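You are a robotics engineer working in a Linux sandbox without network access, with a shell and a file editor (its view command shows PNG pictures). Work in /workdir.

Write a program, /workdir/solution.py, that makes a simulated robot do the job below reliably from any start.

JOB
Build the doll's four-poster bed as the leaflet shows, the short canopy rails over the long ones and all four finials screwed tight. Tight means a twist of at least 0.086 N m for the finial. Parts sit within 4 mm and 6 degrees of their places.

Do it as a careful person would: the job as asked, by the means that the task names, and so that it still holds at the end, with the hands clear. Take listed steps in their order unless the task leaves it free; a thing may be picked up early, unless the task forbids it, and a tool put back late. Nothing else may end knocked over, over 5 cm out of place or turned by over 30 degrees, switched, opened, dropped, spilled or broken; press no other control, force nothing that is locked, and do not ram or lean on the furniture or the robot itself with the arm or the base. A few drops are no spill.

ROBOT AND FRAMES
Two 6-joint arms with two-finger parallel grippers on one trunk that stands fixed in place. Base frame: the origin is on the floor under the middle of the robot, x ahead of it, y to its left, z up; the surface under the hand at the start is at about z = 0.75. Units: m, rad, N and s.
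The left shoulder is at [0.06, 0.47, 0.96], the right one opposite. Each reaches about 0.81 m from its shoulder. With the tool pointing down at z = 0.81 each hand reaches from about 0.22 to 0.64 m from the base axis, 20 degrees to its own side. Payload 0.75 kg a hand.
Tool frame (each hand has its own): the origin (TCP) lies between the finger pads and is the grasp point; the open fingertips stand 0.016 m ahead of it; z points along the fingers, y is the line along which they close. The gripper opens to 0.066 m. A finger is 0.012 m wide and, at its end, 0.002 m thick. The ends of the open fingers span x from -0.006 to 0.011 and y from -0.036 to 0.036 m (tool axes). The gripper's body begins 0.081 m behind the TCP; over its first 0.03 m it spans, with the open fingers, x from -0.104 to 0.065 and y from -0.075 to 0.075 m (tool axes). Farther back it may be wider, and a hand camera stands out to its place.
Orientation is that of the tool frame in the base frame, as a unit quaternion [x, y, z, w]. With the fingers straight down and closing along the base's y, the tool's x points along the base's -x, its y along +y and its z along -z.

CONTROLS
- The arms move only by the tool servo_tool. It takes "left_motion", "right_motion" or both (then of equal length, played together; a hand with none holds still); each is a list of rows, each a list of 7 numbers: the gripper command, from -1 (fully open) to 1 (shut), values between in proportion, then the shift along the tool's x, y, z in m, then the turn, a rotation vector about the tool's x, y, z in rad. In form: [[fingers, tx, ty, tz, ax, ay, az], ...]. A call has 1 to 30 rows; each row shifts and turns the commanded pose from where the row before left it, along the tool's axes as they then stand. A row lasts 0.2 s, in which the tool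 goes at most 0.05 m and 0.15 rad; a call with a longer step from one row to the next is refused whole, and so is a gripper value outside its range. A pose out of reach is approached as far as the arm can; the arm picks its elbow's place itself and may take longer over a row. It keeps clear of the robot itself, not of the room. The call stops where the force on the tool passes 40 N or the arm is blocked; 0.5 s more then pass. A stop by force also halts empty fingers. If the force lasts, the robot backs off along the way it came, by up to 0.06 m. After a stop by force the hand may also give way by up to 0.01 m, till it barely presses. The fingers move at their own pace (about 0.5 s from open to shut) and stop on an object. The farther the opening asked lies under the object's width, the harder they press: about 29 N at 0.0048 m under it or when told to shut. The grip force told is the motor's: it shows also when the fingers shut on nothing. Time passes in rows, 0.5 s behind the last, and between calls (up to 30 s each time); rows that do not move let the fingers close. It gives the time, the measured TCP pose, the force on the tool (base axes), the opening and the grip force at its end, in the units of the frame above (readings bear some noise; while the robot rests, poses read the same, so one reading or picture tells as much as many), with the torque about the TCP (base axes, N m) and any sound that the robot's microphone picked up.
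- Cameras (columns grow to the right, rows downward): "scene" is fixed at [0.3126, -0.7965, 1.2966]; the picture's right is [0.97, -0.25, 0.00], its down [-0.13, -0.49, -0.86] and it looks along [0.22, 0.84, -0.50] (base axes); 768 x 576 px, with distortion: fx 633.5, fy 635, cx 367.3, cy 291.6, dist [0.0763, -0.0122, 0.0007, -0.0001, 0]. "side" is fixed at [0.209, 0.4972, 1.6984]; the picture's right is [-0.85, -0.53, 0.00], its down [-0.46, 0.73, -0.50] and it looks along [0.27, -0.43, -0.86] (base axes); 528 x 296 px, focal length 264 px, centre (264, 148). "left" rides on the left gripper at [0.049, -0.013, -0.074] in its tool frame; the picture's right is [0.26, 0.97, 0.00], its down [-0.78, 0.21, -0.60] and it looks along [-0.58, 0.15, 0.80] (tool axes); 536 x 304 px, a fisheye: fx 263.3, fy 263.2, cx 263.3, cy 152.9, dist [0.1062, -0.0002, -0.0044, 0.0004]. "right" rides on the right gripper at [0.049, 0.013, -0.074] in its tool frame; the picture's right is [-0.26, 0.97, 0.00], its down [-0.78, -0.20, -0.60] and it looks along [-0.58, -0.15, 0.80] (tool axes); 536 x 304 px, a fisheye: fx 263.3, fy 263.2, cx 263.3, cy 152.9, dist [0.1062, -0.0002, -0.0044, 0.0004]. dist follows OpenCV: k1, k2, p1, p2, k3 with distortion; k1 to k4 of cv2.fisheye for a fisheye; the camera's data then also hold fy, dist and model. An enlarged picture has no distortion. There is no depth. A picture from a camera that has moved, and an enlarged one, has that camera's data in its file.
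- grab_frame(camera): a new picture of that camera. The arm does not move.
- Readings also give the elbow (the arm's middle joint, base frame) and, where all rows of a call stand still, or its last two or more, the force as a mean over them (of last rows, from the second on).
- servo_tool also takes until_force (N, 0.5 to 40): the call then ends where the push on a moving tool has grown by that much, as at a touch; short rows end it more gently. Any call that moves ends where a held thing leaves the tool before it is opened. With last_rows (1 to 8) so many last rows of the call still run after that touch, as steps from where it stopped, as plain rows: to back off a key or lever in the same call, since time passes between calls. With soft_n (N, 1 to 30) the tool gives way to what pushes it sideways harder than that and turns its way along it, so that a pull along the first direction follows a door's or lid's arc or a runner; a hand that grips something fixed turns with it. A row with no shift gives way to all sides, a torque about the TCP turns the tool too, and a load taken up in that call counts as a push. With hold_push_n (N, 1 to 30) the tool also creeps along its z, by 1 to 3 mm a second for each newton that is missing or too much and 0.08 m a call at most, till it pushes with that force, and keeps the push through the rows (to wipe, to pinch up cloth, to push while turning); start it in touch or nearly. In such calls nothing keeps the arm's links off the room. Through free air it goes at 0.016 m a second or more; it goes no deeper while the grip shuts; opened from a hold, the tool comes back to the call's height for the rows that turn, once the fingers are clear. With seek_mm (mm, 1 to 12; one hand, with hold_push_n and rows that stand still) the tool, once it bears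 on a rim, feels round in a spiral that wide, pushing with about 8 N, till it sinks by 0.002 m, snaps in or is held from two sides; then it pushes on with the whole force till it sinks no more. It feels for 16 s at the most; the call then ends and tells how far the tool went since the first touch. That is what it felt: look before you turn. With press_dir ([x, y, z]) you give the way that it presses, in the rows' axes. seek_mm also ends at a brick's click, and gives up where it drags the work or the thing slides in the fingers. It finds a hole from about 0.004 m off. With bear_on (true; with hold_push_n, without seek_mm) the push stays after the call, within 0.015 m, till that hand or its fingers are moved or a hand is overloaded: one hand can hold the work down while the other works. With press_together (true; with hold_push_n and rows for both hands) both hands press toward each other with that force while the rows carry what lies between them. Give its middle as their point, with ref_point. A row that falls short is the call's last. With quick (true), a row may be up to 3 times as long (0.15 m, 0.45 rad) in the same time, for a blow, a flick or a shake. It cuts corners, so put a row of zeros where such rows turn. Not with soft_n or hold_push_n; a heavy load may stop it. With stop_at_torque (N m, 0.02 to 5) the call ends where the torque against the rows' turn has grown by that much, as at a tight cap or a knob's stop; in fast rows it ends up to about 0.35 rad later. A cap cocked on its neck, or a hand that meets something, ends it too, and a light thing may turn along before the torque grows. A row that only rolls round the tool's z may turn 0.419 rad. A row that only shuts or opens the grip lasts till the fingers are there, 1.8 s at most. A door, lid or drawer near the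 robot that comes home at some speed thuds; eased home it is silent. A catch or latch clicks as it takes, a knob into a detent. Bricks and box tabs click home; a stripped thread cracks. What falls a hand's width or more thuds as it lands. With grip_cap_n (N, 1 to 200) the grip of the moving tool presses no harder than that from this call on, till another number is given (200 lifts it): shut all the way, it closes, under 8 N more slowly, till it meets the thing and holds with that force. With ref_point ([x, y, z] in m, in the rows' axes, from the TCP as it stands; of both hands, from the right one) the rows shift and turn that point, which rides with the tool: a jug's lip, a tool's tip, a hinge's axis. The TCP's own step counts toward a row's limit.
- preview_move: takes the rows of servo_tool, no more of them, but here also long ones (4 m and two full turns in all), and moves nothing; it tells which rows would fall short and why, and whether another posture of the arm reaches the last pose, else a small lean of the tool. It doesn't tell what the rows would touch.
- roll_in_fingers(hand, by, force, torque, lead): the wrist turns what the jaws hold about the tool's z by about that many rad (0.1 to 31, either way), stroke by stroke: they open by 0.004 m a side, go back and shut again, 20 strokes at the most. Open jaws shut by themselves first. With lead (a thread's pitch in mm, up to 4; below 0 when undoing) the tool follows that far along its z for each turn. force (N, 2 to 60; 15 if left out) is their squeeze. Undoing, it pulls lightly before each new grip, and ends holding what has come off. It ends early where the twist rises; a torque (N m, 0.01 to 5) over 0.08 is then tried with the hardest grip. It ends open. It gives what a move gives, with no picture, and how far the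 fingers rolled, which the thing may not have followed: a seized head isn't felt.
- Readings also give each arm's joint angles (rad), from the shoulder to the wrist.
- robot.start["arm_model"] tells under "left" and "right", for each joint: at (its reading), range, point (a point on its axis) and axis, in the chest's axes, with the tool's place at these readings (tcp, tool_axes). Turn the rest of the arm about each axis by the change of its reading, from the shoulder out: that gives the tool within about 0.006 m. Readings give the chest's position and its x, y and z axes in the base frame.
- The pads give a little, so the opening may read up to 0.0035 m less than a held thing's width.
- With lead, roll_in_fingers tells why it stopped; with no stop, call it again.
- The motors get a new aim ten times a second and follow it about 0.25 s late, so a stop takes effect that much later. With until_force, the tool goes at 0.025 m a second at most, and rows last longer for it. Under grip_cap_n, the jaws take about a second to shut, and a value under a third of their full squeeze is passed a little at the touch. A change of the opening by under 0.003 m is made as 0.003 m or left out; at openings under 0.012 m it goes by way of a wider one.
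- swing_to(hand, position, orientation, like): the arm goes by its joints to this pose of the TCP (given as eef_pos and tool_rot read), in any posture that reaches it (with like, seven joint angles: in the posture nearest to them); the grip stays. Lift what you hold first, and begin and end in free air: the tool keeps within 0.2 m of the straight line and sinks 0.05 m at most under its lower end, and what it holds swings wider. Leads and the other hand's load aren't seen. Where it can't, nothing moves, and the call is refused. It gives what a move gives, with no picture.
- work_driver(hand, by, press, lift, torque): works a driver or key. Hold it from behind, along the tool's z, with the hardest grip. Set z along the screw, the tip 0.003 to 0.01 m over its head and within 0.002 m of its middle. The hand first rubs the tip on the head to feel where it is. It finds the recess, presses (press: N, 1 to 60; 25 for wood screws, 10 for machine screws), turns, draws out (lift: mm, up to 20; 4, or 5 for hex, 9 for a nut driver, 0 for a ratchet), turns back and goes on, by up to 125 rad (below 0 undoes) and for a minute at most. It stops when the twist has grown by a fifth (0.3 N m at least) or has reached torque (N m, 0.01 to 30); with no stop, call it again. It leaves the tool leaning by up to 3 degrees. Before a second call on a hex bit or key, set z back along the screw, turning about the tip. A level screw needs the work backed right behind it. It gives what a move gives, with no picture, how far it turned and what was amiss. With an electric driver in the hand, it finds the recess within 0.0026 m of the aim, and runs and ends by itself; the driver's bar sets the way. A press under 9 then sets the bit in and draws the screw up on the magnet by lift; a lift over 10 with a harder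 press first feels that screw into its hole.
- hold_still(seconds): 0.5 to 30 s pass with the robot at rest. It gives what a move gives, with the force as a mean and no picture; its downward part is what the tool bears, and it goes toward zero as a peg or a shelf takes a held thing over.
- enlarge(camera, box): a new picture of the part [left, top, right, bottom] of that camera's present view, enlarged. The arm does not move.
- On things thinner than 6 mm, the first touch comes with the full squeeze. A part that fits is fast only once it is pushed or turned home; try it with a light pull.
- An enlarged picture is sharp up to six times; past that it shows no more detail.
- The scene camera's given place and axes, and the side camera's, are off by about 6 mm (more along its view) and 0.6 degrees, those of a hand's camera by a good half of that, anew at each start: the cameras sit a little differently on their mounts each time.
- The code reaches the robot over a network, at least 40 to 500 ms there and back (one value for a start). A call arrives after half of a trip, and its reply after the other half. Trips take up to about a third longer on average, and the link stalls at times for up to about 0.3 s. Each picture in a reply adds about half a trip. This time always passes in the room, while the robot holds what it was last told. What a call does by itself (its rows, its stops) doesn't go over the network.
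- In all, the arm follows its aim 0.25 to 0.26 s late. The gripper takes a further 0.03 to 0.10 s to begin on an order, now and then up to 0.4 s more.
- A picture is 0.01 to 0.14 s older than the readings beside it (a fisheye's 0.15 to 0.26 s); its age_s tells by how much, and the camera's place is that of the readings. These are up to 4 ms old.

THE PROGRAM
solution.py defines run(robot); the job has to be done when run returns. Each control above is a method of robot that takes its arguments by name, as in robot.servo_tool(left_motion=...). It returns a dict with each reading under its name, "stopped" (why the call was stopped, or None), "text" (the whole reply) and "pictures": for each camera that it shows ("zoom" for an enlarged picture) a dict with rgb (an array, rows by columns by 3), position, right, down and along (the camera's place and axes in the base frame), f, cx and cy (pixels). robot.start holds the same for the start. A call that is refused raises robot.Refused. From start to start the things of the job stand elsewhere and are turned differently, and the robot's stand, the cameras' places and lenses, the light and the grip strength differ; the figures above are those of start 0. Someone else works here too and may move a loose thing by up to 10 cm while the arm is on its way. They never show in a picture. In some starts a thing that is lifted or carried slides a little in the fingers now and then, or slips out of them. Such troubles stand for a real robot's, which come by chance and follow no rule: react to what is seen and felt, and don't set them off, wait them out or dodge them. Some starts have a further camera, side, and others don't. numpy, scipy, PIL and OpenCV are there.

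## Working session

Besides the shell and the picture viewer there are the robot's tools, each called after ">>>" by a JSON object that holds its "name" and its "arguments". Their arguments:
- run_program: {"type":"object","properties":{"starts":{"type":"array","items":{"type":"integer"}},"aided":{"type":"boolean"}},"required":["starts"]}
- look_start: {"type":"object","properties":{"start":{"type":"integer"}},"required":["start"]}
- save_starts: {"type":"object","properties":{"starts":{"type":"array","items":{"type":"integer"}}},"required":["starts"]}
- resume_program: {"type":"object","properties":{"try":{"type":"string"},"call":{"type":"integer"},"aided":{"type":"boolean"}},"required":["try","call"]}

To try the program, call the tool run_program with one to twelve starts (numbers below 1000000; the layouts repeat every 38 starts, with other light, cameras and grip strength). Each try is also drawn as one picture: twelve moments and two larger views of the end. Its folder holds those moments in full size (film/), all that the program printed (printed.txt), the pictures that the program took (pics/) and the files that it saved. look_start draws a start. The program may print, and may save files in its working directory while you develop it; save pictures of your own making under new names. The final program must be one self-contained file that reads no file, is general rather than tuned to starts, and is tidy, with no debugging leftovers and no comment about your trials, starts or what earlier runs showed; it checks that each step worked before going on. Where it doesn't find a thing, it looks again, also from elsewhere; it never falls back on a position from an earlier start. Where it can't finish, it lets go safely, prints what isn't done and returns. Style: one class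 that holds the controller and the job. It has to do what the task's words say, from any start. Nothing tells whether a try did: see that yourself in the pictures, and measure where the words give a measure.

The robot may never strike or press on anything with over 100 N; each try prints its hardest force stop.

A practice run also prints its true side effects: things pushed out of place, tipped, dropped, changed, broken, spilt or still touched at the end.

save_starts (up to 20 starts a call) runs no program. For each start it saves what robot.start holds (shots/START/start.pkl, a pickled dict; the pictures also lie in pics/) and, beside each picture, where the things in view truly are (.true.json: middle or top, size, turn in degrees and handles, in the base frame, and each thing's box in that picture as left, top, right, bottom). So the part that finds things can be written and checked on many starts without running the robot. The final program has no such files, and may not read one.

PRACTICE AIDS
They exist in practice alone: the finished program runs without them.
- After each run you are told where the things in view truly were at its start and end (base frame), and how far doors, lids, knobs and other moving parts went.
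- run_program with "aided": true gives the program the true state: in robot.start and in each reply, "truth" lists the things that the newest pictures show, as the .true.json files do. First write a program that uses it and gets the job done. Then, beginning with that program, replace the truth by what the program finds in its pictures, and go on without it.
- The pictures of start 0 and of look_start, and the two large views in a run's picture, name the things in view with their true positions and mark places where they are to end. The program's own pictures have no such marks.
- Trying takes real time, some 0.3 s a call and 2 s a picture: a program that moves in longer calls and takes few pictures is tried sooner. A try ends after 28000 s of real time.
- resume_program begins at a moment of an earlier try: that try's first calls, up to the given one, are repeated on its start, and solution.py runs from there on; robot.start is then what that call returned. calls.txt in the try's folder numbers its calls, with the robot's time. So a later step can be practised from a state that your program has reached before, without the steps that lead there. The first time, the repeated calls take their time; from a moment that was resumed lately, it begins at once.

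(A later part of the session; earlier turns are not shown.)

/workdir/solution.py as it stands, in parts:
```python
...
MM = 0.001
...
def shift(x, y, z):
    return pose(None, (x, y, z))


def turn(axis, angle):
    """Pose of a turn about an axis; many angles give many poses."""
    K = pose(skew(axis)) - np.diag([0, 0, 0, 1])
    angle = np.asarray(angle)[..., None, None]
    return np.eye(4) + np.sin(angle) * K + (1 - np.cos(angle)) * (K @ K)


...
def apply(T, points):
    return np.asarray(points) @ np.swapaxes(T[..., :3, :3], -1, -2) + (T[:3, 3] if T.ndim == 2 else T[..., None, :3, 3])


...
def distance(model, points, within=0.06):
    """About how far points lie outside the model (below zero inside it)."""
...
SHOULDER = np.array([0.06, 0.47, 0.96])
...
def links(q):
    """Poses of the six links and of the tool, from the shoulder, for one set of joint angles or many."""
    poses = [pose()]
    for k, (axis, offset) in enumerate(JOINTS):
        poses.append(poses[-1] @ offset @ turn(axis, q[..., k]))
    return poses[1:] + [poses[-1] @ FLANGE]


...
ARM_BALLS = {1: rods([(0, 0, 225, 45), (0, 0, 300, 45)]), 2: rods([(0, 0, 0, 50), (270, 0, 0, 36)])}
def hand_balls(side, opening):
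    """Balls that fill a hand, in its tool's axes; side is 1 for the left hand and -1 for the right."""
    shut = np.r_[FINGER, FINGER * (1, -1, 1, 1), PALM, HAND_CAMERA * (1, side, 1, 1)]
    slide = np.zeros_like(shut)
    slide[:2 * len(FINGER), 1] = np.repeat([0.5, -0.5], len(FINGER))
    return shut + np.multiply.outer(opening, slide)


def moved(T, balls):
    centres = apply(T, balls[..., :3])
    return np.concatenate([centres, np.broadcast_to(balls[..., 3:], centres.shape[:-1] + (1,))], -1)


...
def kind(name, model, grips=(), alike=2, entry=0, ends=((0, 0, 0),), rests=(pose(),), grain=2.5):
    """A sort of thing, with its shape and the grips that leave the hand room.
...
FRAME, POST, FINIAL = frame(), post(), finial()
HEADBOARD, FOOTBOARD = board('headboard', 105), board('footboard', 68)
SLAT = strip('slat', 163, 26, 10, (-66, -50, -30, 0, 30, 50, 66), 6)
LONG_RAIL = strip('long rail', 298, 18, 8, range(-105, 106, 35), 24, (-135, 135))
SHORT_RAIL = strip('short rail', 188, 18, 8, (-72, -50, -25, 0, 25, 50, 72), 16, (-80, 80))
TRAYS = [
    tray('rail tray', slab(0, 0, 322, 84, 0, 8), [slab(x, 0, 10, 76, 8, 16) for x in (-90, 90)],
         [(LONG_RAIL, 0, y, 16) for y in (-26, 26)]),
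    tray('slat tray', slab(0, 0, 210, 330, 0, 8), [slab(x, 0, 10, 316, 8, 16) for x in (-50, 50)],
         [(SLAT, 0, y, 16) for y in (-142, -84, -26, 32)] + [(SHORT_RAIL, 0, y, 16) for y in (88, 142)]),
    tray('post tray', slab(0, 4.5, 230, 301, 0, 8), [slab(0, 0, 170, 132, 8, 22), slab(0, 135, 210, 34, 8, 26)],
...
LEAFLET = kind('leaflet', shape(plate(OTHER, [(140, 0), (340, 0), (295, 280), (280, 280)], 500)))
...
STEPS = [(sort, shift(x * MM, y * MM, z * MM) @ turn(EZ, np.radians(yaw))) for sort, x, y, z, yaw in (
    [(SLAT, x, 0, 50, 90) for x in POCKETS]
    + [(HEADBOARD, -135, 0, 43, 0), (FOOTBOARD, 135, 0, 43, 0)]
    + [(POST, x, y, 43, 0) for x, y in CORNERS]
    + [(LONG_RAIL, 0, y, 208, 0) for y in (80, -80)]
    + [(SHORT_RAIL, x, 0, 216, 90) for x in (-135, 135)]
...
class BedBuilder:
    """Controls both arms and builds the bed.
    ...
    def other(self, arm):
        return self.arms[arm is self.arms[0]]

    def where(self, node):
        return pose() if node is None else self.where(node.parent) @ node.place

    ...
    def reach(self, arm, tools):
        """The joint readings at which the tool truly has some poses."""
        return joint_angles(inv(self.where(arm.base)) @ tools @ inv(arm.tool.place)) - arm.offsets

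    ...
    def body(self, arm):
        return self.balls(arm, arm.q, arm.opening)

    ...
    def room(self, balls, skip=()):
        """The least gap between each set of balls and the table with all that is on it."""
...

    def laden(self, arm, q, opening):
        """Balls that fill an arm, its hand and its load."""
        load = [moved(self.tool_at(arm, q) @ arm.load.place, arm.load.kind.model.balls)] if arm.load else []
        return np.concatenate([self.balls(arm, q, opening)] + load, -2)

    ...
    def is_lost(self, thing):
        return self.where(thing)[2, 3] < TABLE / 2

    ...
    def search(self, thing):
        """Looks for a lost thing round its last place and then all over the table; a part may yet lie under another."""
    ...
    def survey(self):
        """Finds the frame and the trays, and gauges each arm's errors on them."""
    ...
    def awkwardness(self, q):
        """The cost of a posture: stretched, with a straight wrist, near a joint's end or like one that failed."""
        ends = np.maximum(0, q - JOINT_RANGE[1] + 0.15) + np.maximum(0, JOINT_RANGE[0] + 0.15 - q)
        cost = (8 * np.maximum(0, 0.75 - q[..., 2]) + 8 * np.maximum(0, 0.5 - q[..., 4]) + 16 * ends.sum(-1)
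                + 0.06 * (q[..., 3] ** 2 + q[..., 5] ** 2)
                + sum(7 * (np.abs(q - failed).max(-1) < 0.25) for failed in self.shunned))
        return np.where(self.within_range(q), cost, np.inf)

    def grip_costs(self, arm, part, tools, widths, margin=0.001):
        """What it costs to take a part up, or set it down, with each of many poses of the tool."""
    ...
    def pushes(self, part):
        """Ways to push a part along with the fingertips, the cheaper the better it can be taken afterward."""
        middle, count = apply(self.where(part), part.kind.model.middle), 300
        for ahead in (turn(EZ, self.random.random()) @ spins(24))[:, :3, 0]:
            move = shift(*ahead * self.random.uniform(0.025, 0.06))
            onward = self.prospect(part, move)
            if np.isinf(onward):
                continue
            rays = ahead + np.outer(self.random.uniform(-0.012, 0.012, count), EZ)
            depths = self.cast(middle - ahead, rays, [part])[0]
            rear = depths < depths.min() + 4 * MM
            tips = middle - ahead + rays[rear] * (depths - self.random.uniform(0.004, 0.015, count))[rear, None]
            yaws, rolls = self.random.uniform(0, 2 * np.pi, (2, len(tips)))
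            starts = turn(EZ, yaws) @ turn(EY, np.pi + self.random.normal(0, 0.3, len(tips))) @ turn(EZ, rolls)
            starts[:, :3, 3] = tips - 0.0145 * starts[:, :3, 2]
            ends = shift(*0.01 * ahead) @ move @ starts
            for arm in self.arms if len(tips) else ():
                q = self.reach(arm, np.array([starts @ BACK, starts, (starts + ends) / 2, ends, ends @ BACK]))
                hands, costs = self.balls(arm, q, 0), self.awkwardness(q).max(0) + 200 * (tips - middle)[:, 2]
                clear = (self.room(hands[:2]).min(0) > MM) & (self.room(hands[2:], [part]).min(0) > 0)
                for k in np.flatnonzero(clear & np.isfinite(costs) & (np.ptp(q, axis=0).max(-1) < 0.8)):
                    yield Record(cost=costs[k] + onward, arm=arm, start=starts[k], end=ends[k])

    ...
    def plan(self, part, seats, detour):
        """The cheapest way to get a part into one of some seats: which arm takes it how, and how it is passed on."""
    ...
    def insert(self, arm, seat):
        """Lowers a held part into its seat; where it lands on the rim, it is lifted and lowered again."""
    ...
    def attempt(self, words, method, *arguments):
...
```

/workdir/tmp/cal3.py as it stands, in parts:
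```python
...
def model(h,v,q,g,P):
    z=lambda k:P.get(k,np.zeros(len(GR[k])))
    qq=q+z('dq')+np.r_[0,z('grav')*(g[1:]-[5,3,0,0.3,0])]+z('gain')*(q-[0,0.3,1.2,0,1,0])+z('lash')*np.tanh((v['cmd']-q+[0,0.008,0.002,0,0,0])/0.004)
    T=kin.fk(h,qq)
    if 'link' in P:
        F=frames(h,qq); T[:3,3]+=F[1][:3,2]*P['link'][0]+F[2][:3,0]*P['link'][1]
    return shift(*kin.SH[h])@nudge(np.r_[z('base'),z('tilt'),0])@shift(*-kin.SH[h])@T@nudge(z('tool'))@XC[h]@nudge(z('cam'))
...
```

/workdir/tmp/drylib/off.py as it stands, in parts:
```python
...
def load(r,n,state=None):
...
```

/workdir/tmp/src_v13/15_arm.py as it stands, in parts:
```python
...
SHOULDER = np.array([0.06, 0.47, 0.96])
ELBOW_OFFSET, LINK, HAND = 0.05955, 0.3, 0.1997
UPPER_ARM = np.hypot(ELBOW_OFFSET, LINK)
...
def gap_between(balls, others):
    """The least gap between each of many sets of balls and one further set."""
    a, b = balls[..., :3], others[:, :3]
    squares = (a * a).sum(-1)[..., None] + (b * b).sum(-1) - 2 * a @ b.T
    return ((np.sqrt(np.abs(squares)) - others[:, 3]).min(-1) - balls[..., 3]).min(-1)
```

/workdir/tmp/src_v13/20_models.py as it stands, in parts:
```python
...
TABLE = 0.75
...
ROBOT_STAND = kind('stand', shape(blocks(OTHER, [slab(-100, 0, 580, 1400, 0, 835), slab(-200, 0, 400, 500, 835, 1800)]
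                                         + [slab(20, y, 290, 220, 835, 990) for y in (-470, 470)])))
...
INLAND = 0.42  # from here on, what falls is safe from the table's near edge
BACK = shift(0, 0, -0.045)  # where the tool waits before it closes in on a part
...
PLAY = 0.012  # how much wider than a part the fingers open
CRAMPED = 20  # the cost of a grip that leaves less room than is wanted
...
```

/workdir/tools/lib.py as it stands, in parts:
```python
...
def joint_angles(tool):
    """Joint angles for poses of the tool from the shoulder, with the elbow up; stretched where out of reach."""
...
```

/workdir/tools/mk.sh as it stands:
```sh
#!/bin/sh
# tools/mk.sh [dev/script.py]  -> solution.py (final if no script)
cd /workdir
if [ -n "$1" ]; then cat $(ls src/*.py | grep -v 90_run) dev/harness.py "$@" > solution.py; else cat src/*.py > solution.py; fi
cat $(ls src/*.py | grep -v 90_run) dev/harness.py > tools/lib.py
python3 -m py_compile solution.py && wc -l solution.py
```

```bash
cd /workdir && cp keep/final_v13.py solution.py && cp keep/final_v13.py tmp/v13.py && cat > tmp/an.py <<'E'
import sys,pickle,re,numpy as np
sys.path.insert(0,'/workdir/tmp')
from v13 import *
np.set_printoptions(precision=2,suppress=True,linewidth=200)
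out=pickle.load(open(sys.argv[1],'rb'))
base=shift(*SHOULDER*(1,-1,1))
rows=[]
for q,t in out:
    poses=links(q)
    hb=moved(base@poses[-1],hand_balls(-1,0.066))
    balls=np.concatenate([hb]+[moved(base@poses[k],b) for k,b in ARM_BALLS.items()])
    d=distance(ROBOT_STAND.model,balls[:,:3],np.full(len(balls),1.0))-1.1*balls[:,3]
    k=d.argmin()
    m=re.search(r'\(row \d: (.*?);.*?short by ([\d.]+)',t)
    rows.append((d.min()*1e3,k,len(hb),(balls[k]*1e3).round(),q,m.groups() if m else t[:40]))
rows.sort(key=lambda r:r[0])
for r in rows:
    if r[0]<30 or 'every' not in r[-1]: print('%.1f'%r[0],*r[1:])
E
python tmp/an.py runs/047_start224/probe.pkl; grep -n "def slab" -A4 src/20_models.py; grep -n "def distance" -A18 src/20_models.py; grep -n "keep_outs\|ROBOT_STAND" src/*.py
```

```text
-88.1 92 106 [ 119. -218.  746.   16.] [ 1.47  0.65  2.27 -1.56  1.   -0.81] ("the arm would meet the robot's body", '0.047')
-77.6 92 106 [ 130. -227.  775.   16.] [ 1.39  0.66  2.14 -1.05  1.35 -1.12] ("the arm would meet the robot's body", '0.02')
-74.1 91 106 [ 139. -282.  748.   21.] [ 1.49  0.73  2.47 -1.3   1.14  1.53] ("the arm would meet the robot's body", '0.028')
-63.3 96 106 [ 143. -604.  789.   16.] [-1.03  0.54  2.46  1.01  1.1   1.13] ("the arm would meet the robot's body", '0.025')
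-56.8 85 106 [ 155. -242.  801.   21.] [ 1.32  0.42  2.5  -1.41  0.85  1.04] ("the arm would meet the robot's body", '0.008')
-56.1 80 106 [ 157. -240.  801.   21.] [ 1.16  0.54  2.25 -0.56  1.12 -2.27] ("the arm would meet the robot's body", '0.024')
-51.2 92 106 [ 156. -240.  785.   16.] [ 1.19  0.46  2.39 -2.04  0.54 -0.71] ("the arm would meet the robot's body", '0.08')
-46.9 96 106 [ 161. -150.  767.   16.] [ 1.24  0.6   2.12 -1.22  0.82 -0.54] ("the arm would meet the robot's body", '0.038')
-46.9 96 106 [ 161. -346.  763.   16.] [ 0.83  0.6   2.5  -0.78  1.14 -0.56] ("the arm would meet the robot's body", '0.045')
-31.2 91 106 [ 162. -151.  827.   21.] [ 1.33  0.42  2.24 -0.99  0.84  1.36] ("the arm would meet the robot's body", '0.028')
-27.0 85 106 [ 173. -291.  831.   21.] [ 1.03  0.37  2.42 -0.75  0.92  0.11] ("the arm would meet the robot's body", '0.023')
-19.8 96 106 [ 158. -158.  833.   16.] [ 1.22  0.31  2.41 -1.35  0.71  0.09] ("the arm would meet the robot's body", '0.016')
-18.6 11 106 [ 177. -230.  825.    8.] [ 1.2   0.31  2.19 -0.44  1.02 -0.25] ("the arm would meet the robot's body", '0.019')
-14.3 96 106 [ 168. -533.  948.   16.] [-0.76  0.17  2.49  0.56  1.03  2.79] every row is in reach
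-13.0 92 106 [ 170. -435.  962.   16.] [ 0.32  0.12  2.5  -0.57  1.25 -2.48] every row is in reach
-12.7 102 106 [ 212. -214.  853.   37.] [ 1.04  0.73  2.24 -1.17  1.17  2.57] every row is in reach
-12.2 103 106 [ 197. -302.  815.   17.] [ 1.08  0.44  2.4  -0.99  0.89  1.59] every row is in reach
-11.5 11 106 [ 182. -203.  832.    8.] [ 1.28  0.17  2.35 -0.86  0.5  -0.68] ("the arm would meet the robot's body", '0.01')
-11.1 92 106 [ 171. -358.  964.   16.] [ 1.11  0.28  2.4  -0.83  1.28 -2.73] every row is in reach
-11.1 86 106 [ 202. -388.  814.   21.] [ 0.83  0.65  2.41 -1.03  1.11  2.95] every row is in reach
-10.1 92 106 [ 169. -354.  917.   16.] [ 0.98  0.26  2.39 -0.66  0.92 -2.6 ] every row is in reach
-8.0 96 106 [ 173. -356.  864.   16.] [ 0.77  0.24  2.48 -0.89  1.2  -1.23] every row is in reach
-7.5 20 106 [ 187. -232.  832.    4.] [ 0.98  0.01  2.43 -0.04  0.52 -0.31] every row is in reach
-7.3 85 106 [ 205. -278.  840.   21.] [ 0.9   0.33  2.37 -0.68  0.43 -0.58] every row is in reach
-7.3 0 106 [ 185. -466.  799.    2.] [ 0.28  0.51  2.27 -0.21  1.24 -1.12] every row is in reach
-5.5 86 106 [ 175. -346.  902.   21.] [ 1.18  0.27  2.5  -1.04  1.24  2.72] every row is in reach
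-5.0 91 106 [ 208. -194.  817.   21.] [ 1.07  0.41  2.33 -1.35  0.51  1.25] every row is in reach
-4.3 80 106 [ 209. -266.  821.   21.] [ 0.9   0.5   2.22 -0.39  1.31 -2.2 ] every row is in reach
-2.9 78 106 [ 193. -246.  839.    8.] [0.88 0.09 2.49 0.83 0.23 0.61] every row is in reach
-2.6 96 106 [ 180. -500.  943.   16.] [-0.39  0.1   2.5   0.68  1.05  2.47] every row is in reach
-1.2 92 106 [ 198. -236.  850.   16.] [ 1.01  0.44  2.11 -0.37  0.43 -2.7 ] every row is in reach
-0.0 17 106 [ 192. -336.  837.    3.] [ 1.12  0.34  2.21 -0.47  1.45  0.41] every row is in reach
0.0 5 106 [ 191. -291.  839.    4.] [ 1.23  0.04  2.41 -0.6   0.95 -0.27] every row is in reach
0.1 14 106 [ 189. -536.  837.    2.] [-0.72  0.29  2.29  0.33  1.39 -2.69] every row is in reach
0.6 96 106 [ 183. -534.  903.   16.] [-0.4   0.29  2.44  0.56  1.    2.31] every row is in reach
1.2 96 106 [ 209. -157.  804.   16.] [ 1.05  0.49  2.13 -0.92  0.85 -0.61] every row is in reach
1.5 54 106 [ 194. -518.  835.    2.] [-0.74  0.53  2.19  0.41  1.55  0.11] every row is in reach
1.9 54 106 [ 194. -304.  831.    2.] [ 0.1   0.35  2.45  0.99  1.3  -0.42] every row is in reach
2.0 54 106 [ 194. -363.  793.    2.] [0.22 0.63 2.14 0.39 1.3  1.16] every row is in reach
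2.5 39 106 [ 202. -372.  822.    8.] [-0.05  0.58  2.47  1.14  1.21 -2.67] every row is in reach
4.3 12 106 [ 202. -196.  842.    9.] [ 1.05  0.28  2.15 -0.07  0.64 -1.53] every row is in reach
4.4 53 106 [ 206. -299.  831.   10.] [0.52 0.39 2.32 0.5  0.82 2.28] every row is in reach
5.3 40 106 [ 197. -472.  776.    2.] [ 0.07  0.31  2.44 -0.1   0.87  1.78] every row is in reach
5.7 9 106 [ 203. -281.  831.    6.] [ 0.45  0.29  2.37  0.85  0.91 -2.49] every row is in reach
7.3 103 106 [ 209. -323.  853.   17.] [0.59 0.26 2.46 0.08 0.55 0.41] every row is in reach
7.8 53 106 [ 209. -185.  831.   10.] [0.75 0.44 2.18 0.65 0.76 2.91] every row is in reach
9.3 96 106 [ 192. -402.  948.   16.] [ 0.3  -0.1   2.49 -0.19  0.72 -2.51] every row is in reach
9.4 39 106 [ 209. -199.  822.    8.] [ 0.91  0.36  2.18 -0.02  0.57 -0.13] every row is in reach
9.8 96 106 [ 217. -243.  823.   16.] [ 0.88  0.48  2.15 -0.81  0.9  -1.31] every row is in reach
9.9 92 106 [ 206. -238.  857.   16.] [ 1.04  0.3   2.23 -1.23  0.64 -1.55] every row is in reach
9.9 74 106 [ 215. -293.  834.   14.] [ 0.86  0.23  2.37 -0.41  0.72  2.92] every row is in reach
13.3 54 106 [ 205. -405.  802.    2.] [0.34 0.24 2.36 0.03 0.99 1.62] every row is in reach
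13.7 14 106 [ 202. -179.  845.    2.] [ 0.74  0.07  2.38  0.76  0.63 -0.69] every row is in reach
14.2 78 106 [ 207. -182.  850.    8.] [ 0.95  0.29  2.13 -0.02  0.77  2.46] every row is in reach
15.5 96 106 [ 182. -332.  958.   16.] [ 0.77  0.07  2.3  -0.19  0.9  -2.64] every row is in reach
16.0 96 106 [ 224. -507.  803.   16.] [-0.52  0.55  2.45  1.48  0.89  1.48] every row is in reach
16.4 85 106 [ 220. -354.  861.   21.] [ 0.72  0.32  2.4  -0.77  1.09 -0.16] every row is in reach
16.5 50 106 [ 212. -157.  845.    7.] [0.91 0.29 2.11 0.33 0.69 2.75] every row is in reach
16.8 54 106 [ 208. -375.  842.    2.] [ 0.6   0.11  2.31 -0.1   1.13  1.81] every row is in reach
17.1 91 106 [ 230. -237.  810.   21.] [ 1.16  0.51  2.29 -1.41  1.11  0.98] every row is in reach
17.6 85 106 [ 215. -358.  867.   21.] [ 0.51  0.24  2.47  0.14  0.49 -1.67] every row is in reach
17.9 79 106 [ 217. -469.  820.    8.] [-0.14  0.3   2.49  0.38  0.66  0.66] every row is in reach
18.2 14 106 [ 202. -302.  852.    2.] [ 0.59  0.22  2.16  0.35  1.22 -1.73] every row is in reach
20.4 10 106 [ 216. -283.  847.    7.] [ 0.76  0.09  2.37  0.22  0.66 -1.95] every row is in reach
20.5 96 106 [ 198. -164.  872.   16.] [ 0.95  0.34  2.13 -0.44  0.81 -1.19] every row is in reach
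20.6 0 106 [ 213. -412.  824.    2.] [-0.07  0.23  2.37  0.49  1.34  2.65] every row is in reach
21.1 80 106 [ 220. -445.  867.   21.] [-0.19  0.42  2.49  1.    1.11  0.58] every row is in reach
21.4 9 106 [ 217. -329.  845.    6.] [ 0.72  0.13  2.33  0.11  0.89 -2.25] every row is in reach
21.9 60 106 [ 217. -305.  837.    4.] [0.78 0.2  2.23 0.03 0.98 1.33] every row is in reach
22.2 46 106 [ 215. -251.  844.    4.] [0.65 0.04 2.4  0.47 0.66 2.17] every row is in reach
24.0 96 106 [ 206. -568.  993.   16.] [-0.6   0.21  2.25  0.3   1.35  2.92] every row is in reach
24.0 8 106 [ 208. -205.  859.    5.] [ 1.23  0.2   2.11 -0.53  0.98 -0.63] every row is in reach
26.2 13 106 [ 228. -345.  812.   10.] [ 0.43  0.38  2.36  0.57  0.71 -2.74] every row is in reach
27.1 96 106 [ 230. -575.  854.   16.] [-0.8   0.65  2.2   1.01  1.12  2.32] every row is in reach
27.8 103 106 [ 236. -164.  843.   17.] [ 0.96  0.41  2.13 -0.33  0.43  1.32] every row is in reach
29.4 0 106 [ 222. -492.  797.    2.] [ 0.17  0.42  2.26 -0.14  1.16 -2.21] every row is in reach
src/20_models.py:135:ROBOT_STAND = kind('stand', shape(blocks(OTHER, [slab(-100, 0, 580, 1400, 0, 835), slab(-200, 0, 400, 500, 835, 1800)]
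src/30_belief.py:20:        self.keep_outs = [self.add_node(None, pose(), 0, kind=ROBOT_STAND),
src/40_seeing.py:147:        return -self.room(balls, [part] + self.trays * (part.kind is not FINIAL) + self.keep_outs)
src/40_seeing.py:225:                    and self.cast(eye[:3, 3], ray[None], self.keep_outs)[0] > away
src/50_moving.py:35:        for thing in self.things + self.keep_outs:
src/76_fitting.py:36:        screens = [thing for thing in self.things + self.keep_outs if thing is not other.load]
```

```bash
cd /workdir && cat > tmp/an2.py <<'E'
import sys,pickle,re,numpy as np
sys.path.insert(0,'/workdir/tmp')
from v13 import *
np.set_printoptions(precision=2,suppress=True,linewidth=200)
base=shift(*SHOULDER*(1,-1,1))
q0 = np.array([1.02,0.2,2.42,-0.66,0.76,-0.34])
print(BACK[:3,3],PLAY,CRAMPED,TABLE,INLAND)
for dd in (0,0.01,0.02,0.03,0.04,0.05):
  for o in (0.066,0.035):
    q = joint_angles(links(q0)[-1] @ shift(0,0,dd))
    poses=links(q)
    hb=moved(base@poses[-1],hand_balls(-1,o))
    balls=np.concatenate([hb]+[moved(base@poses[k],b) for k,b in ARM_BALLS.items()])
    d=distance(ROBOT_STAND.model,balls[:,:3],np.full(len(balls),1.0))-1.1*balls[:,3]
    print(dd,o,[(k,round(d[k]*1e3,1),(balls[k]*1e3).round()) for k in np.argsort(d)[:3]], (base@poses[-1])[:3,3]*1e3)
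E
python tmp/an2.py; sed -n 1,60p src/20_models.py
```

```text
[ 0.    0.   -0.04] 0.012 20 0.75 0.42
0 0.066 [(np.int64(13), np.float64(-2.1), array([ 199., -283.,  830.,   10.])), (np.int64(34), np.float64(-2.0), array([ 202., -303.,  840.,   14.])), (np.int64(35), np.float64(1.8), array([ 196., -291.,  854.,   16.]))] [ 260.27 -305.1   802.43]
0 0.035 [(np.int64(96), np.float64(7.8), array([ 192., -187.,  860.,   16.])), (np.int64(35), np.float64(11.5), array([ 210., -286.,  856.,   16.])), (np.int64(13), np.float64(12.2), array([ 214., -278.,  833.,   10.]))] [ 260.27 -305.1   802.43]
0.01 0.066 [(np.int64(35), np.float64(-4.8), array([ 199., -294.,  845.,   16.])), (np.int64(96), np.float64(-0.5), array([ 195., -190.,  851.,   16.])), (np.int64(34), np.float64(0.0), array([ 205., -306.,  831.,   14.]))] [ 263.29 -308.25  793.43]
0.01 0.035 [(np.int64(96), np.float64(-0.5), array([ 195., -190.,  851.,   16.])), (np.int64(85), np.float64(5.6), array([ 175., -286.,  864.,   21.])), (np.int64(35), np.float64(8.3), array([ 213., -289.,  847.,   16.]))] [ 263.29 -308.25  793.43]
0.02 0.066 [(np.int64(96), np.float64(-6.6), array([ 198., -193.,  842.,   16.])), (np.int64(35), np.float64(-6.0), array([ 202., -297.,  836.,   16.])), (np.int64(85), np.float64(-3.4), array([ 178., -289.,  855.,   21.]))] [ 266.31 -311.4   784.43]
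0.02 0.035 [(np.int64(96), np.float64(-6.6), array([ 198., -193.,  842.,   16.])), (np.int64(85), np.float64(-3.4), array([ 178., -289.,  855.,   21.])), (np.int64(97), np.float64(4.1), array([ 201., -206.,  854.,   16.]))] [ 266.31 -311.4   784.43]
0.03 0.066 [(np.int64(85), np.float64(-12.4), array([ 181., -292.,  846.,   21.])), (np.int64(96), np.float64(-6.4), array([ 201., -196.,  833.,   16.])), (np.int64(91), np.float64(-3.7), array([ 187., -311.,  854.,   21.]))] [ 269.33 -314.56  775.44]
0.03 0.035 [(np.int64(85), np.float64(-12.4), array([ 181., -292.,  846.,   21.])), (np.int64(96), np.float64(-6.4), array([ 201., -196.,  833.,   16.])), (np.int64(91), np.float64(-3.7), array([ 187., -311.,  854.,   21.]))] [ 269.33 -314.56  775.44]
0.04 0.066 [(np.int64(85), np.float64(-21.4), array([ 184., -295.,  837.,   21.])), (np.int64(91), np.float64(-12.7), array([ 190., -314.,  845.,   21.])), (np.int64(96), np.float64(-3.4), array([ 204., -199.,  824.,   16.]))] [ 272.35 -317.71  766.44]
0.04 0.035 [(np.int64(85), np.float64(-21.4), array([ 184., -295.,  837.,   21.])), (np.int64(91), np.float64(-12.7), array([ 190., -314.,  845.,   21.])), (np.int64(96), np.float64(-3.4), array([ 204., -199.,  824.,   16.]))] [ 272.35 -317.71  766.44]
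0.05 0.066 [(np.int64(85), np.float64(-25.9), array([ 187., -298.,  828.,   21.])), (np.int64(91), np.float64(-19.9), array([ 193., -318.,  836.,   21.])), (np.int64(84), np.float64(-0.6), array([ 212., -289.,  833.,   21.]))] [ 275.37 -320.87  757.44]
0.05 0.035 [(np.int64(85), np.float64(-25.9), array([ 187., -298.,  828.,   21.])), (np.int64(91), np.float64(-19.9), array([ 193., -318.,  836.,   21.])), (np.int64(84), np.float64(-0.6), array([ 212., -289.,  833.,   21.]))] [ 275.37 -320.87  757.44]


# ---------------------------------------------------------------- the kit (sizes in mm)

TABLE = 0.75
OTHER, RED, PALE, GREY, BRASS = range(5)  # materials
CORNERS = list(itertools.product((-135, 135), (80, -80)))
POCKETS = (-87, -29, 29, 87)
STUD = np.array([0, 0, 189 * MM])  # the top of a post


def spins(count):
    return turn(EZ, np.linspace(0, 2 * np.pi, count, endpoint=False))


def holds(width, points, depths, tilts, cost, faces=(pose(),), leans=(0,)):
    """Ways to grip a part across the y of some faces, at points that lie a depth beyond the TCP.

    With a lean the fingers close in askew, and the part swings square between them as it is lifted.
    """
    grips = []
    for (x, y, z), depth, tilt, face, flip, lean in itertools.product(points, depths, tilts, faces, spins(2), leans):
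        at, askew = shift(x * MM, y * MM, z * MM) @ face @ turn(EY, np.pi - np.radians(tilt)) @ flip, abs(np.sin(lean))
        grips.append(Record(tool=at @ shift(-3 * MM, 0, -depth * MM), width=width * MM, span=(width + 11 * askew) * MM,
                            approach=at @ turn(EX, lean) @ shift(-3 * MM, 0, -(depth + 5.6 * askew) * MM),
                            cost=cost(x + y, z, depth, tilt) + 16 * askew))
    return grips


def kind(name, model, grips=(), alike=2, entry=0, ends=((0, 0, 0),), rests=(pose(),), grain=2.5):
    """A sort of thing, with its shape and the grips that leave the hand room.

    It looks alike in so many turns about z, its ends enter their seat by entry, it can lie in the rests,
    and it is sought in pictures at the given grain.
    """
    def gap(tool, opening):
        balls = moved(tool, np.r_[hand_balls(1, opening), HAND_CAMERA * (1, -1, 1, 1)])
        return (distance(model, balls[:, :3]) - balls[:, 3]).min()

    grips = [g for g in grips if gap(g.tool, g.width + 16 * MM) > 5 * MM and gap(g.approach, g.span + 12 * MM) > 3 * MM]
    rests = [shift(*-apply(T, model.middle)[:2], -apply(T, model.corners)[:, 2].min()) @ T for T in rests]
    sort = Record(name=name, model=model, alike=spins(alike), entry=entry * MM, ends=np.array(ends) * MM,
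                  rests=rests, grain=grain * MM, turned_over=pose())
    sort.grips, sort.widths, sort.approaches, sort.spans, sort.costs = (
        np.array([getattr(g, field) for g in grips]) for field in ('tool', 'width', 'approach', 'span', 'cost'))
    return sort


def strip(name, length, width, height, stations, entry, holes=()):
    """A slat or a canopy rail."""
    rims = [circle(x, z, 3.45, (0, up), (0, up)) for x in holes for z, up in ((height, 1), (0, -1))]
    model = shape(blocks(RED if holes else PALE, [slab(0, 0, length, width, 0, height)]), marks=rims, rounding=0.8)
    points = [(x, 0, height / 2) for x in stations]
    grips = holds(width, points, (7, 17.5 - height / 2), range(-60, 61, 10),
                  lambda x, z, depth, tilt: (x / 100) ** 2 + (tilt / 60) ** 2 + depth / 3)
    grips += holds(height, points, (10,), range(-45, 46, 15), lambda x, *_: 4 + (x / 100) ** 2,
                   turn(EX, (np.pi / 2, -np.pi / 2)), (0, 0.3, -0.3, 0.6, -0.6))
    for roll in (0.12, 0.25, 0.45):
        grips += holds(width * np.cos(roll) + height * np.sin(roll), points, (10,), range(-30, 31, 15),
                       lambda x, *_: 4 + 30 * roll + (x / 100) ** 2, turn(EX, (roll, -roll)))
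```

```bash
cd /workdir && grep -n "self.room(" src/*.py | cut -c1-190; cat tools/ed.py; cat tools/dry.py | head -70
```

```text
src/40_seeing.py:147:        return -self.room(balls, [part] + self.trays * (part.kind is not FINIAL) + self.keep_outs)
src/40_seeing.py:243:        chosen = chosen[(self.room(balls) > 0.025) & (gap_between(balls, self.body(self.other(arm))) > 0.055)]
src/50_moving.py:51:        return np.minimum(self.room(balls, [arm.load]), gap_between(balls, self.body(self.other(arm))))
src/70_planning.py:21:            gap = np.concatenate([self.room(self.balls(arm, q[:, k], shut[k] + [[0], [PLAY], [PLAY]]), [part]).min(0)
src/70_planning.py:54:        places = places[self.room(moved(places, part.kind.model.balls[::3]), [part]) > 0.028][:800]
src/70_planning.py:69:        return min(*gaps, self.room(np.r_[first, second], [part]).min() - 0.018)
src/70_planning.py:112:        before, after = self.room(moved(np.array([self.where(part), place]), sort.model.balls), [part])
src/70_planning.py:137:                clear = (self.room(hands[:2]).min(0) > MM) & (self.room(hands[2:], [part]).min(0) > 0)
src/75_handling.py:41:        gap = self.room(self.balls(arm, self.reach(arm, tool), span + PLAY), [part])
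src/75_handling.py:43:        gap = self.room(self.balls(arm, self.reach(arm, tool), opening), [part])
src/76_fitting.py:97:        if self.room(self.body(self.other(arm)), [part]) < 0.02:  # a hand that is still at the bed could be shut in
src/77_screwing.py:13:            free[free] = self.room(self.balls(arm, q[0][free], width + PLAY), [finial]) > 0
src/80_job.py:74:        for arm in sorted(self.arms, key=lambda arm: bool(arm.load) - self.room(self.body(arm))):
def sub(f,a,b,n=1):
    p='/workdir/'+(f if '/' in f else __import__('glob').glob('/workdir/src/'+f+'*')[0][9:]); s=open(p).read()
    assert s.count(a)>=1 and (n==0 or s.count(a)==n),(f,s.count(a),a[:60]); open(p,'w').write(s.replace(a,b))
def fn(f,name,new):
    "replace a whole function or method"
    import re
    p='/workdir/'+(f if '/' in f else __import__('glob').glob('/workdir/src/'+f+'*')[0][9:]); L=open(p).read().split('\n')
    i=[k for k,l in enumerate(L) if re.match(r'\s*def '+name+r'\(',l)]; assert len(i)==1,(name,i); i=i[0]
    ind=len(L[i])-len(L[i].lstrip()); j=i+1
    while j<len(L) and (not L[j].strip() or len(L[j])-len(L[j].lstrip())>ind): j+=1
    while not L[j-1].strip(): j-=1
    if L[i-1].strip().startswith('@'): i-=1
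    L[i:j]=new.strip('\n').split('\n') if new else []
    if not new: del L[i-(1 if ind else 2):i]
    open(p,'w').write('\n'.join(L))
# kinematic dry run of the planner on the known layouts: dry.py start...
import sys; sys.path.insert(0,'/workdir/tools')
from off import *
import json
class Fake:
    def __init__(s,st): s.start=st; s.calls=0; s.rows=0
class Dry(BedBuilder):
    def say(s,*a): pass
    def drive(s,arm,path,grip=None,**k):
        s.robot.calls+=1; s.robot.rows+=len(path)
        if grip is not None: arm.grip=arm.opening=grip
        if len(path):
            if not ((np.array(path)>JOINT_RANGE[0]-0.09)&(np.array(path)<JOINT_RANGE[1]+0.09)).all() and s.frame: s.out.append('RANGE! %s %s>%s'%('/'.join(f.name for f in traceback.extract_stack()[-4:-1]),(arm.q*100).astype(int),(path[-1]*100).astype(int)))
            arm.q=arm.aim=np.array(path[-1]); s.pose_joints(arm)
    def travel(s,arm,goal,grip=None): s.goal=goal; super().travel(arm,goal,grip)
    def paced(s,arm,stops,grip=None):
        p=s.between(stops,0.01); g=s.clearance(arm,p,max(arm.opening,grip or 0)).min()
        if g<-0.005: s.out.append('DEEP! %.0f %s'%(g*1e3,'/'.join(f.name for f in traceback.extract_stack()[-6:-1])))
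        if len(p)>250: s.out.append('LONG! %d %s'%(len(p),'/'.join(f.name for f in traceback.extract_stack()[-6:-1])))
        return super().paced(arm,stops)
    def clasp(s,arm,part,n): s.w=part.kind.widths[n]-.001; super().clasp(arm,part,n)
    def set_fingers(s,arm,o): arm.grip=o; arm.opening=o or s.w
    def shove(s,part): t=time.process_time(); w=min(s.pushes(part),key=lambda w:w.cost,default=None); s.out.append('shove %s %.1fs'%(w and (round(w.cost),w.arm.name,((w.end-w.start)[:3,3]*1e3).round()),time.process_time()-t))
    def inspect(s,*a,**k): return []
    def command(s,arm,aims,grip=None,**k):
        if grip is not None: arm.grip=arm.opening=grip
    def photograph(s,*a): return None
    def pick(s,arm,part,n): s.out.append('pick %s%s'%(arm.name[0],desc(part.kind,n))); super().pick(arm,part,n)
    def hand_over(s,g,t,part,n,place): s.out.append('over %s%s'%(t.name[0],desc(part.kind,n))); super().hand_over(g,t,part,n,place)
    def set_down(s,arm,place): part=arm.load; s.out.append('down %s up%.0f'%((place[:2,3]*100).round(),place[2,2])); super().set_down(arm,place); s.reset(part,None,place,1)
    def insert(s,arm,seat):
        part=arm.load; tool=lambda h: s.where(s.frame)@shift(0,0,h)@seat@inv(part.place)
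        if s.room(s.body(s.other(arm)),[part])<0.02: s.rest([s.other(arm)])
        s.travel(arm,s.reach(arm,tool(part.kind.entry+HOVER)))
        s.watch(s.other(arm),apply(s.where(s.frame)@shift(0,0,part.kind.entry+.006)@seat,part.kind.ends),np.eye(3)*1e-7)
        s.glide(arm,tool(0)); s.out.append('q2 %.2f q4 %.2f gap %.1f'%(arm.q[2],arm.q[4],1e3*s.room(s.body(arm),[part]))); s.let_go(arm,s.frame)
def desc(k,n):
    g=k.grips[n]; p=apply(g,[.003,0,0])*1e3; return '(%d,%d,%d t%d w%d)'%(*p.round(),round(np.degrees(np.arccos(-g[2,2]))),k.spans[n]*1e3)
def world(s,F=None):
    lay=s%38; best={}
    st=pickle.load(open(f'/workdir/shots/{lay%20 if lay<26 else lay}/start.pkl','rb'))
    if 19<lay<26:
        for t in pickle.load(open(f'/workdir/keep/rec{lay}.pkl','rb'))[3]['truth']: best.setdefault(t['name'],[]).append(t)
    for f in glob.glob(f'/workdir/shots/{lay}/pics/*.true.json'):
        j=json.load(open(f)); j=j if isinstance(j,list) else j.get('things',j)
        for name in {t['name'] for t in j}:
            L=[t for t in j if t['name']==name]
            if len(L)>len(best.get(name,[])): best[name]=L
    d=Dry(Fake(st)); d.out=[]; d.random=np.random.default_rng(s)
    P=lambda t: shift(*t['centre'][:2],TABLE)@turn(EZ,np.radians(-abs(t['yaw']) if t['yaw']<0 else t['yaw']-180))
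    d.frame.place=P(best['doll bed frame'][0])
    for t,name in zip(d.trays,('long canopy rail','bed slat','doll bed headboard')):
        c=t.kind.contents[0][1][:2,3]; t.place=P(min(best[name],key=lambda t:t['centre'][0]))@shift(*-c,0)
    r=np.random.default_rng(s); n=0
    while n<4:
        p=apply(t.place,[r.uniform(-.15,.15),r.uniform(-.17,-.06),0]); g=d.ground(p+0.016*np.mgrid[-1:2,-1:2,0:1].reshape(3,-1).T,d.things)
        if np.ptp(g)<1e-3 and g[0]<.76: d.finials[n].place=shift(*p[:2],g[0])@turn(EZ,r.uniform(0,7))@FINIAL.rests[r.random()<.7]; n+=1
    for a in d.arms: a.q=a.aim=d.resting(a); d.pose_joints(a)
    return d
if __name__=='__main__':
  verbose='-v' in sys.argv
  for s in [int(a) for a in sys.argv[1:] if a!='-v']:
    d=world(s); T=time.process_time(); tot=[]
    for k,(sort,seat) in enumerate(STEPS):
        d.out=[]; t=time.process_time(); bad=False
        try: d.insert(*d.fetch([x for x in d.things if x.kind is sort and x.parent is not d.frame],seat@sort.alike))
        except RuntimeError as e:
            Dev.dump(d,'dry%d_%d'%(s,k),goal=getattr(d,'goal',None)); d.out.append('FAIL %s %s'%(e,'/'.join(f.name for f in traceback.extract_tb(e.__traceback__)[1:]))); part=([a.load for a in d.arms if a.load]+[x for x in d.things if x.kind is sort and x.parent is not d.frame])[0]; d.reset(part,d.frame,seat,.1)
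            for a in d.arms: a.load=None; a.q=d.resting(a); d.pose_joints(a)
        if k==17:
```

```bash
cd /workdir && python - <<'E'
import sys; sys.path.insert(0,'tools'); from ed import *
sub('15',"ELBOW_OFFSET, LINK, HAND =","DECK_EDGE = np.array([0.19, 0.835])  # x and z at the front of the deck that the arms stand on\nELBOW_OFFSET, LINK, HAND =")
open('src/15_arm.py','a').write('''

def deck_gap(side, q, opening):
    """The gap between a hand and the deck by the bare readings, which is how the robot itself judges it."""
    balls = moved(shift(*SHOULDER) @ links(q)[-1], hand_balls(side, opening))
    return (np.linalg.norm(np.maximum(0, balls[..., ::2] - DECK_EDGE), axis=-1) - balls[..., 3]).min(-1)
''')
sub('50','''    def laden(self''','''    def arm_room(self, arm, q, opening, skip=()):
        """The least gap between an arm, at many joint angles, and all that stands still."""
        return np.minimum(self.room(self.balls(arm, q, opening), skip), deck_gap(arm.side, q, opening))

    def laden(self''')
sub('50','''        return np.minimum(self.room(balls, [arm.load]), gap_between(balls, self.body(self.other(arm))))
''','''        return np.min([self.room(balls, [arm.load]), gap_between(balls, self.body(self.other(arm))),
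                       deck_gap(arm.side, q, opening)], axis=0)
''')
sub('70',"self.room(self.balls(arm, q[:, k], shut[k] + [[0], [PLAY], [PLAY]]), [part])","self.arm_room(arm, q[:, k], shut[k] + [[0], [PLAY], [PLAY]], [part])")
sub('70','''                hands, costs = self.balls(arm, q, 0), self.awkwardness(q).max(0) + 200 * (tips - middle)[:, 2]
                clear = (self.room(hands[:2]).min(0) > MM) & (self.room(hands[2:], [part]).min(0) > 0)
''','''                costs = self.awkwardness(q).max(0) + 200 * (tips - middle)[:, 2]
                clear = (self.arm_room(arm, q[:2], 0).min(0) > MM) & (self.arm_room(arm, q[2:], 0, [part]).min(0) > 0)
''')
sub('75',"self.room(self.balls(arm, self.reach(arm, tool), span + PLAY), [part])","self.arm_room(arm, self.reach(arm, tool), span + PLAY, [part])")
sub('75',"self.room(self.balls(arm, self.reach(arm, tool), opening), [part])","self.arm_room(arm, self.reach(arm, tool), opening, [part])")
E
cat > dev/near.py <<'E'


def run(robot):
    import pickle
    np.set_printoptions(precision=2, suppress=True, linewidth=200)
    KINDS = {k.name: k for k in [FRAME, POST, FINIAL, HEADBOARD, FOOTBOARD, SLAT, LONG_RAIL, SHORT_RAIL, ROBOT_STAND, LEAFLET] + TRAYS}
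    class Pk(pickle.Pickler):
        def persistent_id(self, o):
            if isinstance(o, Record) and KINDS.get(getattr(o, 'name', None)) is o: return o.name
    if 'left' not in robot.start.get('pictures', {}):
        robot.start['pictures'] = pickle.load(open('/workdir/shots/224/start.pkl', 'rb'))['pictures']
    class B(BedBuilder):
        def dump(s, name): Pk(open(name + '.pkl', 'wb')).dump({k: v for k, v in vars(s).items() if k != 'robot'})
        def pick(s, arm, part, n):
            q = s.reach(arm, s.where(part) @ part.kind.approaches[n]); o = part.kind.spans[n] + PLAY
            print('pick', arm.name, s.where(part)[:3, 3] * 1e3, s.where(part)[:3, 2], 'q', q, 'room %.1f deck %.1f' % (1e3 * s.room(s.balls(arm, q, o), [part]), 1e3 * deck_gap(arm.side, q, o)), 'cost', s.grip_costs(arm, part, s.where(part) @ part.kind.approaches, part.kind.spans)[n], part.kind.costs[n])
            return super().pick(arm, part, n)
        def set_down(s, arm, place): print('down', place[:3, 3] * 1e3, place[2, 2]); return super().set_down(arm, place)
        def shove(s, part): print('shove'); return super().shove(part)
    b = B(robot)
    b.survey()
    for t in b.things:
        if b.is_lost(t): b.attempt('find', b.search, t)
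    b.dump('surveyed')
    print('offsets', b.arms[1].offsets * 1e3, b.where(b.arms[1].base)[:3, 3] * 1e3)
    part = min(b.finials, key=lambda f: b.where(f)[0, 3])
    for _ in range(3):
        if b.attempt('fetch', b.fetch, [part], STEPS[-1][1] @ FINIAL.alike):
            print('fetched'); break
        b.shunned += [arm.q for arm in b.arms]
        b.attempt('recover', b.recover)
        if b.is_lost(part): b.attempt('find', b.search, part)
E
cat $(ls src/*.py | grep -v 90_run) dev/near.py > solution.py && python -m py_compile solution.py; awk 'length>120' src/*.py
```

```text
(no output)
```

>>> {"name": "save_starts", "arguments": {"starts": [224]}}

```text
shots/224: start.pkl, pics/000_scene.true.json, pics/000_right.true.json, pics/000_left.true.json, pics/000_side.true.json
```

>>> {"name": "resume_program", "arguments": {"try": "045_start224", "call": 1}}

```text
start 224: the program ran to its end; ended at 301 s after 91 calls; force stops 0; side effects: dollbed finial2 is still touched; picture: runs/049_start224/film.png
truly, at the start (base frame, m): doll bed frame middle [0.511, -0.029, 0.78], turned -84.0 degrees; bed slat middle [0.325, 0.264, 0.771], turned -89.0 degrees; bed slat middle [0.383, 0.265, 0.771], turned -89.0 degrees; bed slat middle [0.441, 0.266, 0.771], turned -89.0 degrees; bed slat middle [0.499, 0.267, 0.771], turned -89.0 degrees; doll bed headboard middle [0.45, -0.31, 0.811], turned -90.0 degrees; doll bed footboard middle [0.45, -0.4, 0.793], turned -90.0 degrees; bedpost middle [0.585, -0.271, 0.853], turned -90.0 degrees; bedpost middle [0.585, -0.327, 0.853], turned -90.0 degrees; bedpost middle [0.585, -0.383, 0.853], turned -90.0 degrees; bedpost middle [0.585, -0.439, 0.853], turned -90.0 degrees; long canopy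 rail middle [0.3, -0.04, 0.77], turned -91.0 degrees; short canopy rail middle [0.555, 0.268, 0.77], turned -89.0 degrees; long canopy rail middle [0.352, -0.04, 0.77], turned -91.0 degrees; short canopy rail middle [0.609, 0.269, 0.77], turned -89.0 degrees; finial middle [0.365, -0.283, 0.768], turned 22.0 degrees
truly, at the end (base frame, m): doll bed frame middle [0.511, -0.029, 0.78], turned -84.0 degrees; bed slat middle [0.325, 0.264, 0.771], turned -89.0 degrees; bed slat middle [0.383, 0.265, 0.771], turned -89.0 degrees; bed slat middle [0.441, 0.266, 0.771], turned -89.0 degrees; bed slat middle [0.499, 0.267, 0.771], turned -89.0 degrees; doll bed headboard middle [0.45, -0.31, 0.811], turned -90.0 degrees; doll bed footboard middle [0.45, -0.4, 0.793], turned -90.0 degrees; bedpost middle [0.585, -0.271, 0.853], turned -90.0 degrees; bedpost middle [0.585, -0.327, 0.853], turned -90.0 degrees; bedpost middle [0.585, -0.383, 0.853], turned -90.0 degrees; bedpost middle [0.585, -0.439, 0.853], turned -90.0 degrees; long canopy rail middle [0.3, -0.04, 0.77], turned -91.0 degrees; short canopy rail middle [0.555, 0.268, 0.77], turned -89.0 degrees; long canopy rail middle [0.352, -0.04, 0.77], turned -91.0 degrees; short canopy rail middle [0.609, 0.269, 0.77], turned -89.0 degrees; finial middle [0.365, -0.283, 0.768], turned 22.0 degrees
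offsets [  0.36   6.96  -0.66 -28.19  29.39   1.79] [  71.04 -469.13  960.34]
pick right [ 297.93 -332.48  760.73] [-0.33  0.93 -0.15] q [ 0.7   0.27  2.39 -0.26  0.5   0.61] room -1.4 deck 23.3 cost 48.30115765021103 6.0
fetched
```

```bash
cd /workdir && tools/mk.sh && cp solution.py tmp/v14.py && cat > tmp/an3.py <<'E'
import sys,pickle,importlib,time,numpy as np
sys.path.insert(0,'/workdir/tmp')
import v14
np.set_printoptions(precision=2,suppress=True,linewidth=200)
for name in ('v13','v14'):
    m=importlib.import_module(name)
    K={k.name:k for k in [m.FRAME,m.POST,m.FINIAL,m.HEADBOARD,m.FOOTBOARD,m.SLAT,m.LONG_RAIL,m.SHORT_RAIL,m.ROBOT_STAND,m.LEAFLET]+m.TRAYS}
    class Un(pickle.Unpickler):
        def persistent_load(s,n): return K[n]
        def find_class(s,mod,n): return getattr(m,n) if n=='Record' else super().find_class(mod,n)
    b=m.BedBuilder.__new__(m.BedBuilder); b.__dict__.update(Un(open('/workdir/runs/049_start224/surveyed.pkl','rb')).load())
    part=min(b.finials,key=lambda f:b.where(f)[0,3]); P=part.place.copy(); mid=m.apply(P,m.FINIAL.model.middle)
    for a in (0,0.3,-0.3,1.2,2.2,3.14,4.2):
        part.place=m.shift(*mid)@m.turn(m.EZ,a)@m.shift(*-mid)@P
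        t=time.time(); p=b.plan(part,m.STEPS[-1][1]@m.FINIAL.alike,0)
        q=b.reach(p.arm,b.where(part)@m.FINIAL.approaches[p.given]); o=m.FINIAL.spans[p.given]+m.PLAY
        print(name,a,'cost %.1f'%p.cost,'relay' if hasattr(p,'place') else 'direct',q,'room %.1f deck %.1f'%(1e3*b.room(b.balls(p.arm,q,o),[part]),1e3*v14.deck_gap(p.arm.side,q,o)),'%.1fs'%(time.time()-t),flush=True)
E
export OPENBLAS_NUM_THREADS=1; (python tmp/an3.py > tmp/an3.txt 2>&1; timeout 200 python tools/dry.py 28 > tmp/d2.txt 2>&1) & timeout 280 python tools/dry.py 34 3 > tmp/d1.txt 2>&1; wait; cat tmp/an3.txt tmp/d1.txt tmp/d2.txt
```

```text
2182 solution.py
v13 0 cost 54.5 direct [ 0.7   0.27  2.39 -0.26  0.5   0.61] room -1.4 deck 23.3 1.3s
v13 0.3 cost 55.5 direct [ 0.71  0.26  2.43 -0.3   0.44  0.35] room -1.4 deck 22.7 1.0s
v13 -0.3 cost 54.0 direct [ 0.68  0.29  2.36 -0.2   0.55  0.84] room -1.4 deck 28.6 1.1s
v13 1.2 cost 9.3 direct [ 0.5   0.32  2.3   0.22  0.66 -2.78] room 1.2 deck 47.0 1.1s
v13 2.2 cost 59.9 direct [0.34 0.3  2.41 0.64 0.54 0.37] room -1.9 deck 53.8 0.9s
v13 3.14 cost 55.4 direct [ 0.47  0.26  2.42  0.37  0.45 -0.18] room -1.4 deck 39.1 1.3s
v13 4.2 cost 7.1 direct [ 0.54  0.29  2.34  0.18  0.6  -2.56] room 1.4 deck 41.1 0.5s
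v14 0 cost 54.5 direct [ 0.7   0.27  2.39 -0.26  0.5   0.61] room -1.4 deck 23.3 1.1s
v14 0.3 cost 55.5 direct [ 0.71  0.26  2.43 -0.3   0.44  0.35] room -1.4 deck 22.7 1.0s
v14 -0.3 cost 54.0 direct [ 0.68  0.29  2.36 -0.2   0.55  0.84] room -1.4 deck 28.6 1.0s
v14 1.2 cost 9.3 direct [ 0.5   0.32  2.3   0.22  0.66 -2.78] room 1.2 deck 47.0 1.0s
v14 2.2 cost 59.9 direct [0.34 0.3  2.41 0.64 0.54 0.37] room -1.9 deck 53.8 0.8s
v14 3.14 cost 55.4 direct [ 0.47  0.26  2.42  0.37  0.45 -0.18] room -1.4 deck 39.1 1.1s
v14 4.2 cost 7.1 direct [ 0.54  0.29  2.34  0.18  0.6  -2.56] room 1.4 deck 41.1 0.3s
34 [511. -29.] calls 219 rows 2106 overs 5 downs 2 cpu 112 l16/t45 l43/t0 r43/t0 r15/t45
3 [514. -69.] calls 182 rows 2030 overs 5 downs 0 cpu 88 l12/t50 r43/t0 l21/t25 r17/t45
28 [ 570. -102.] calls 215 rows 2258 overs 7 downs 0 cpu 79 l6/t60 r15/t45 l17/t45 r43/t0
```

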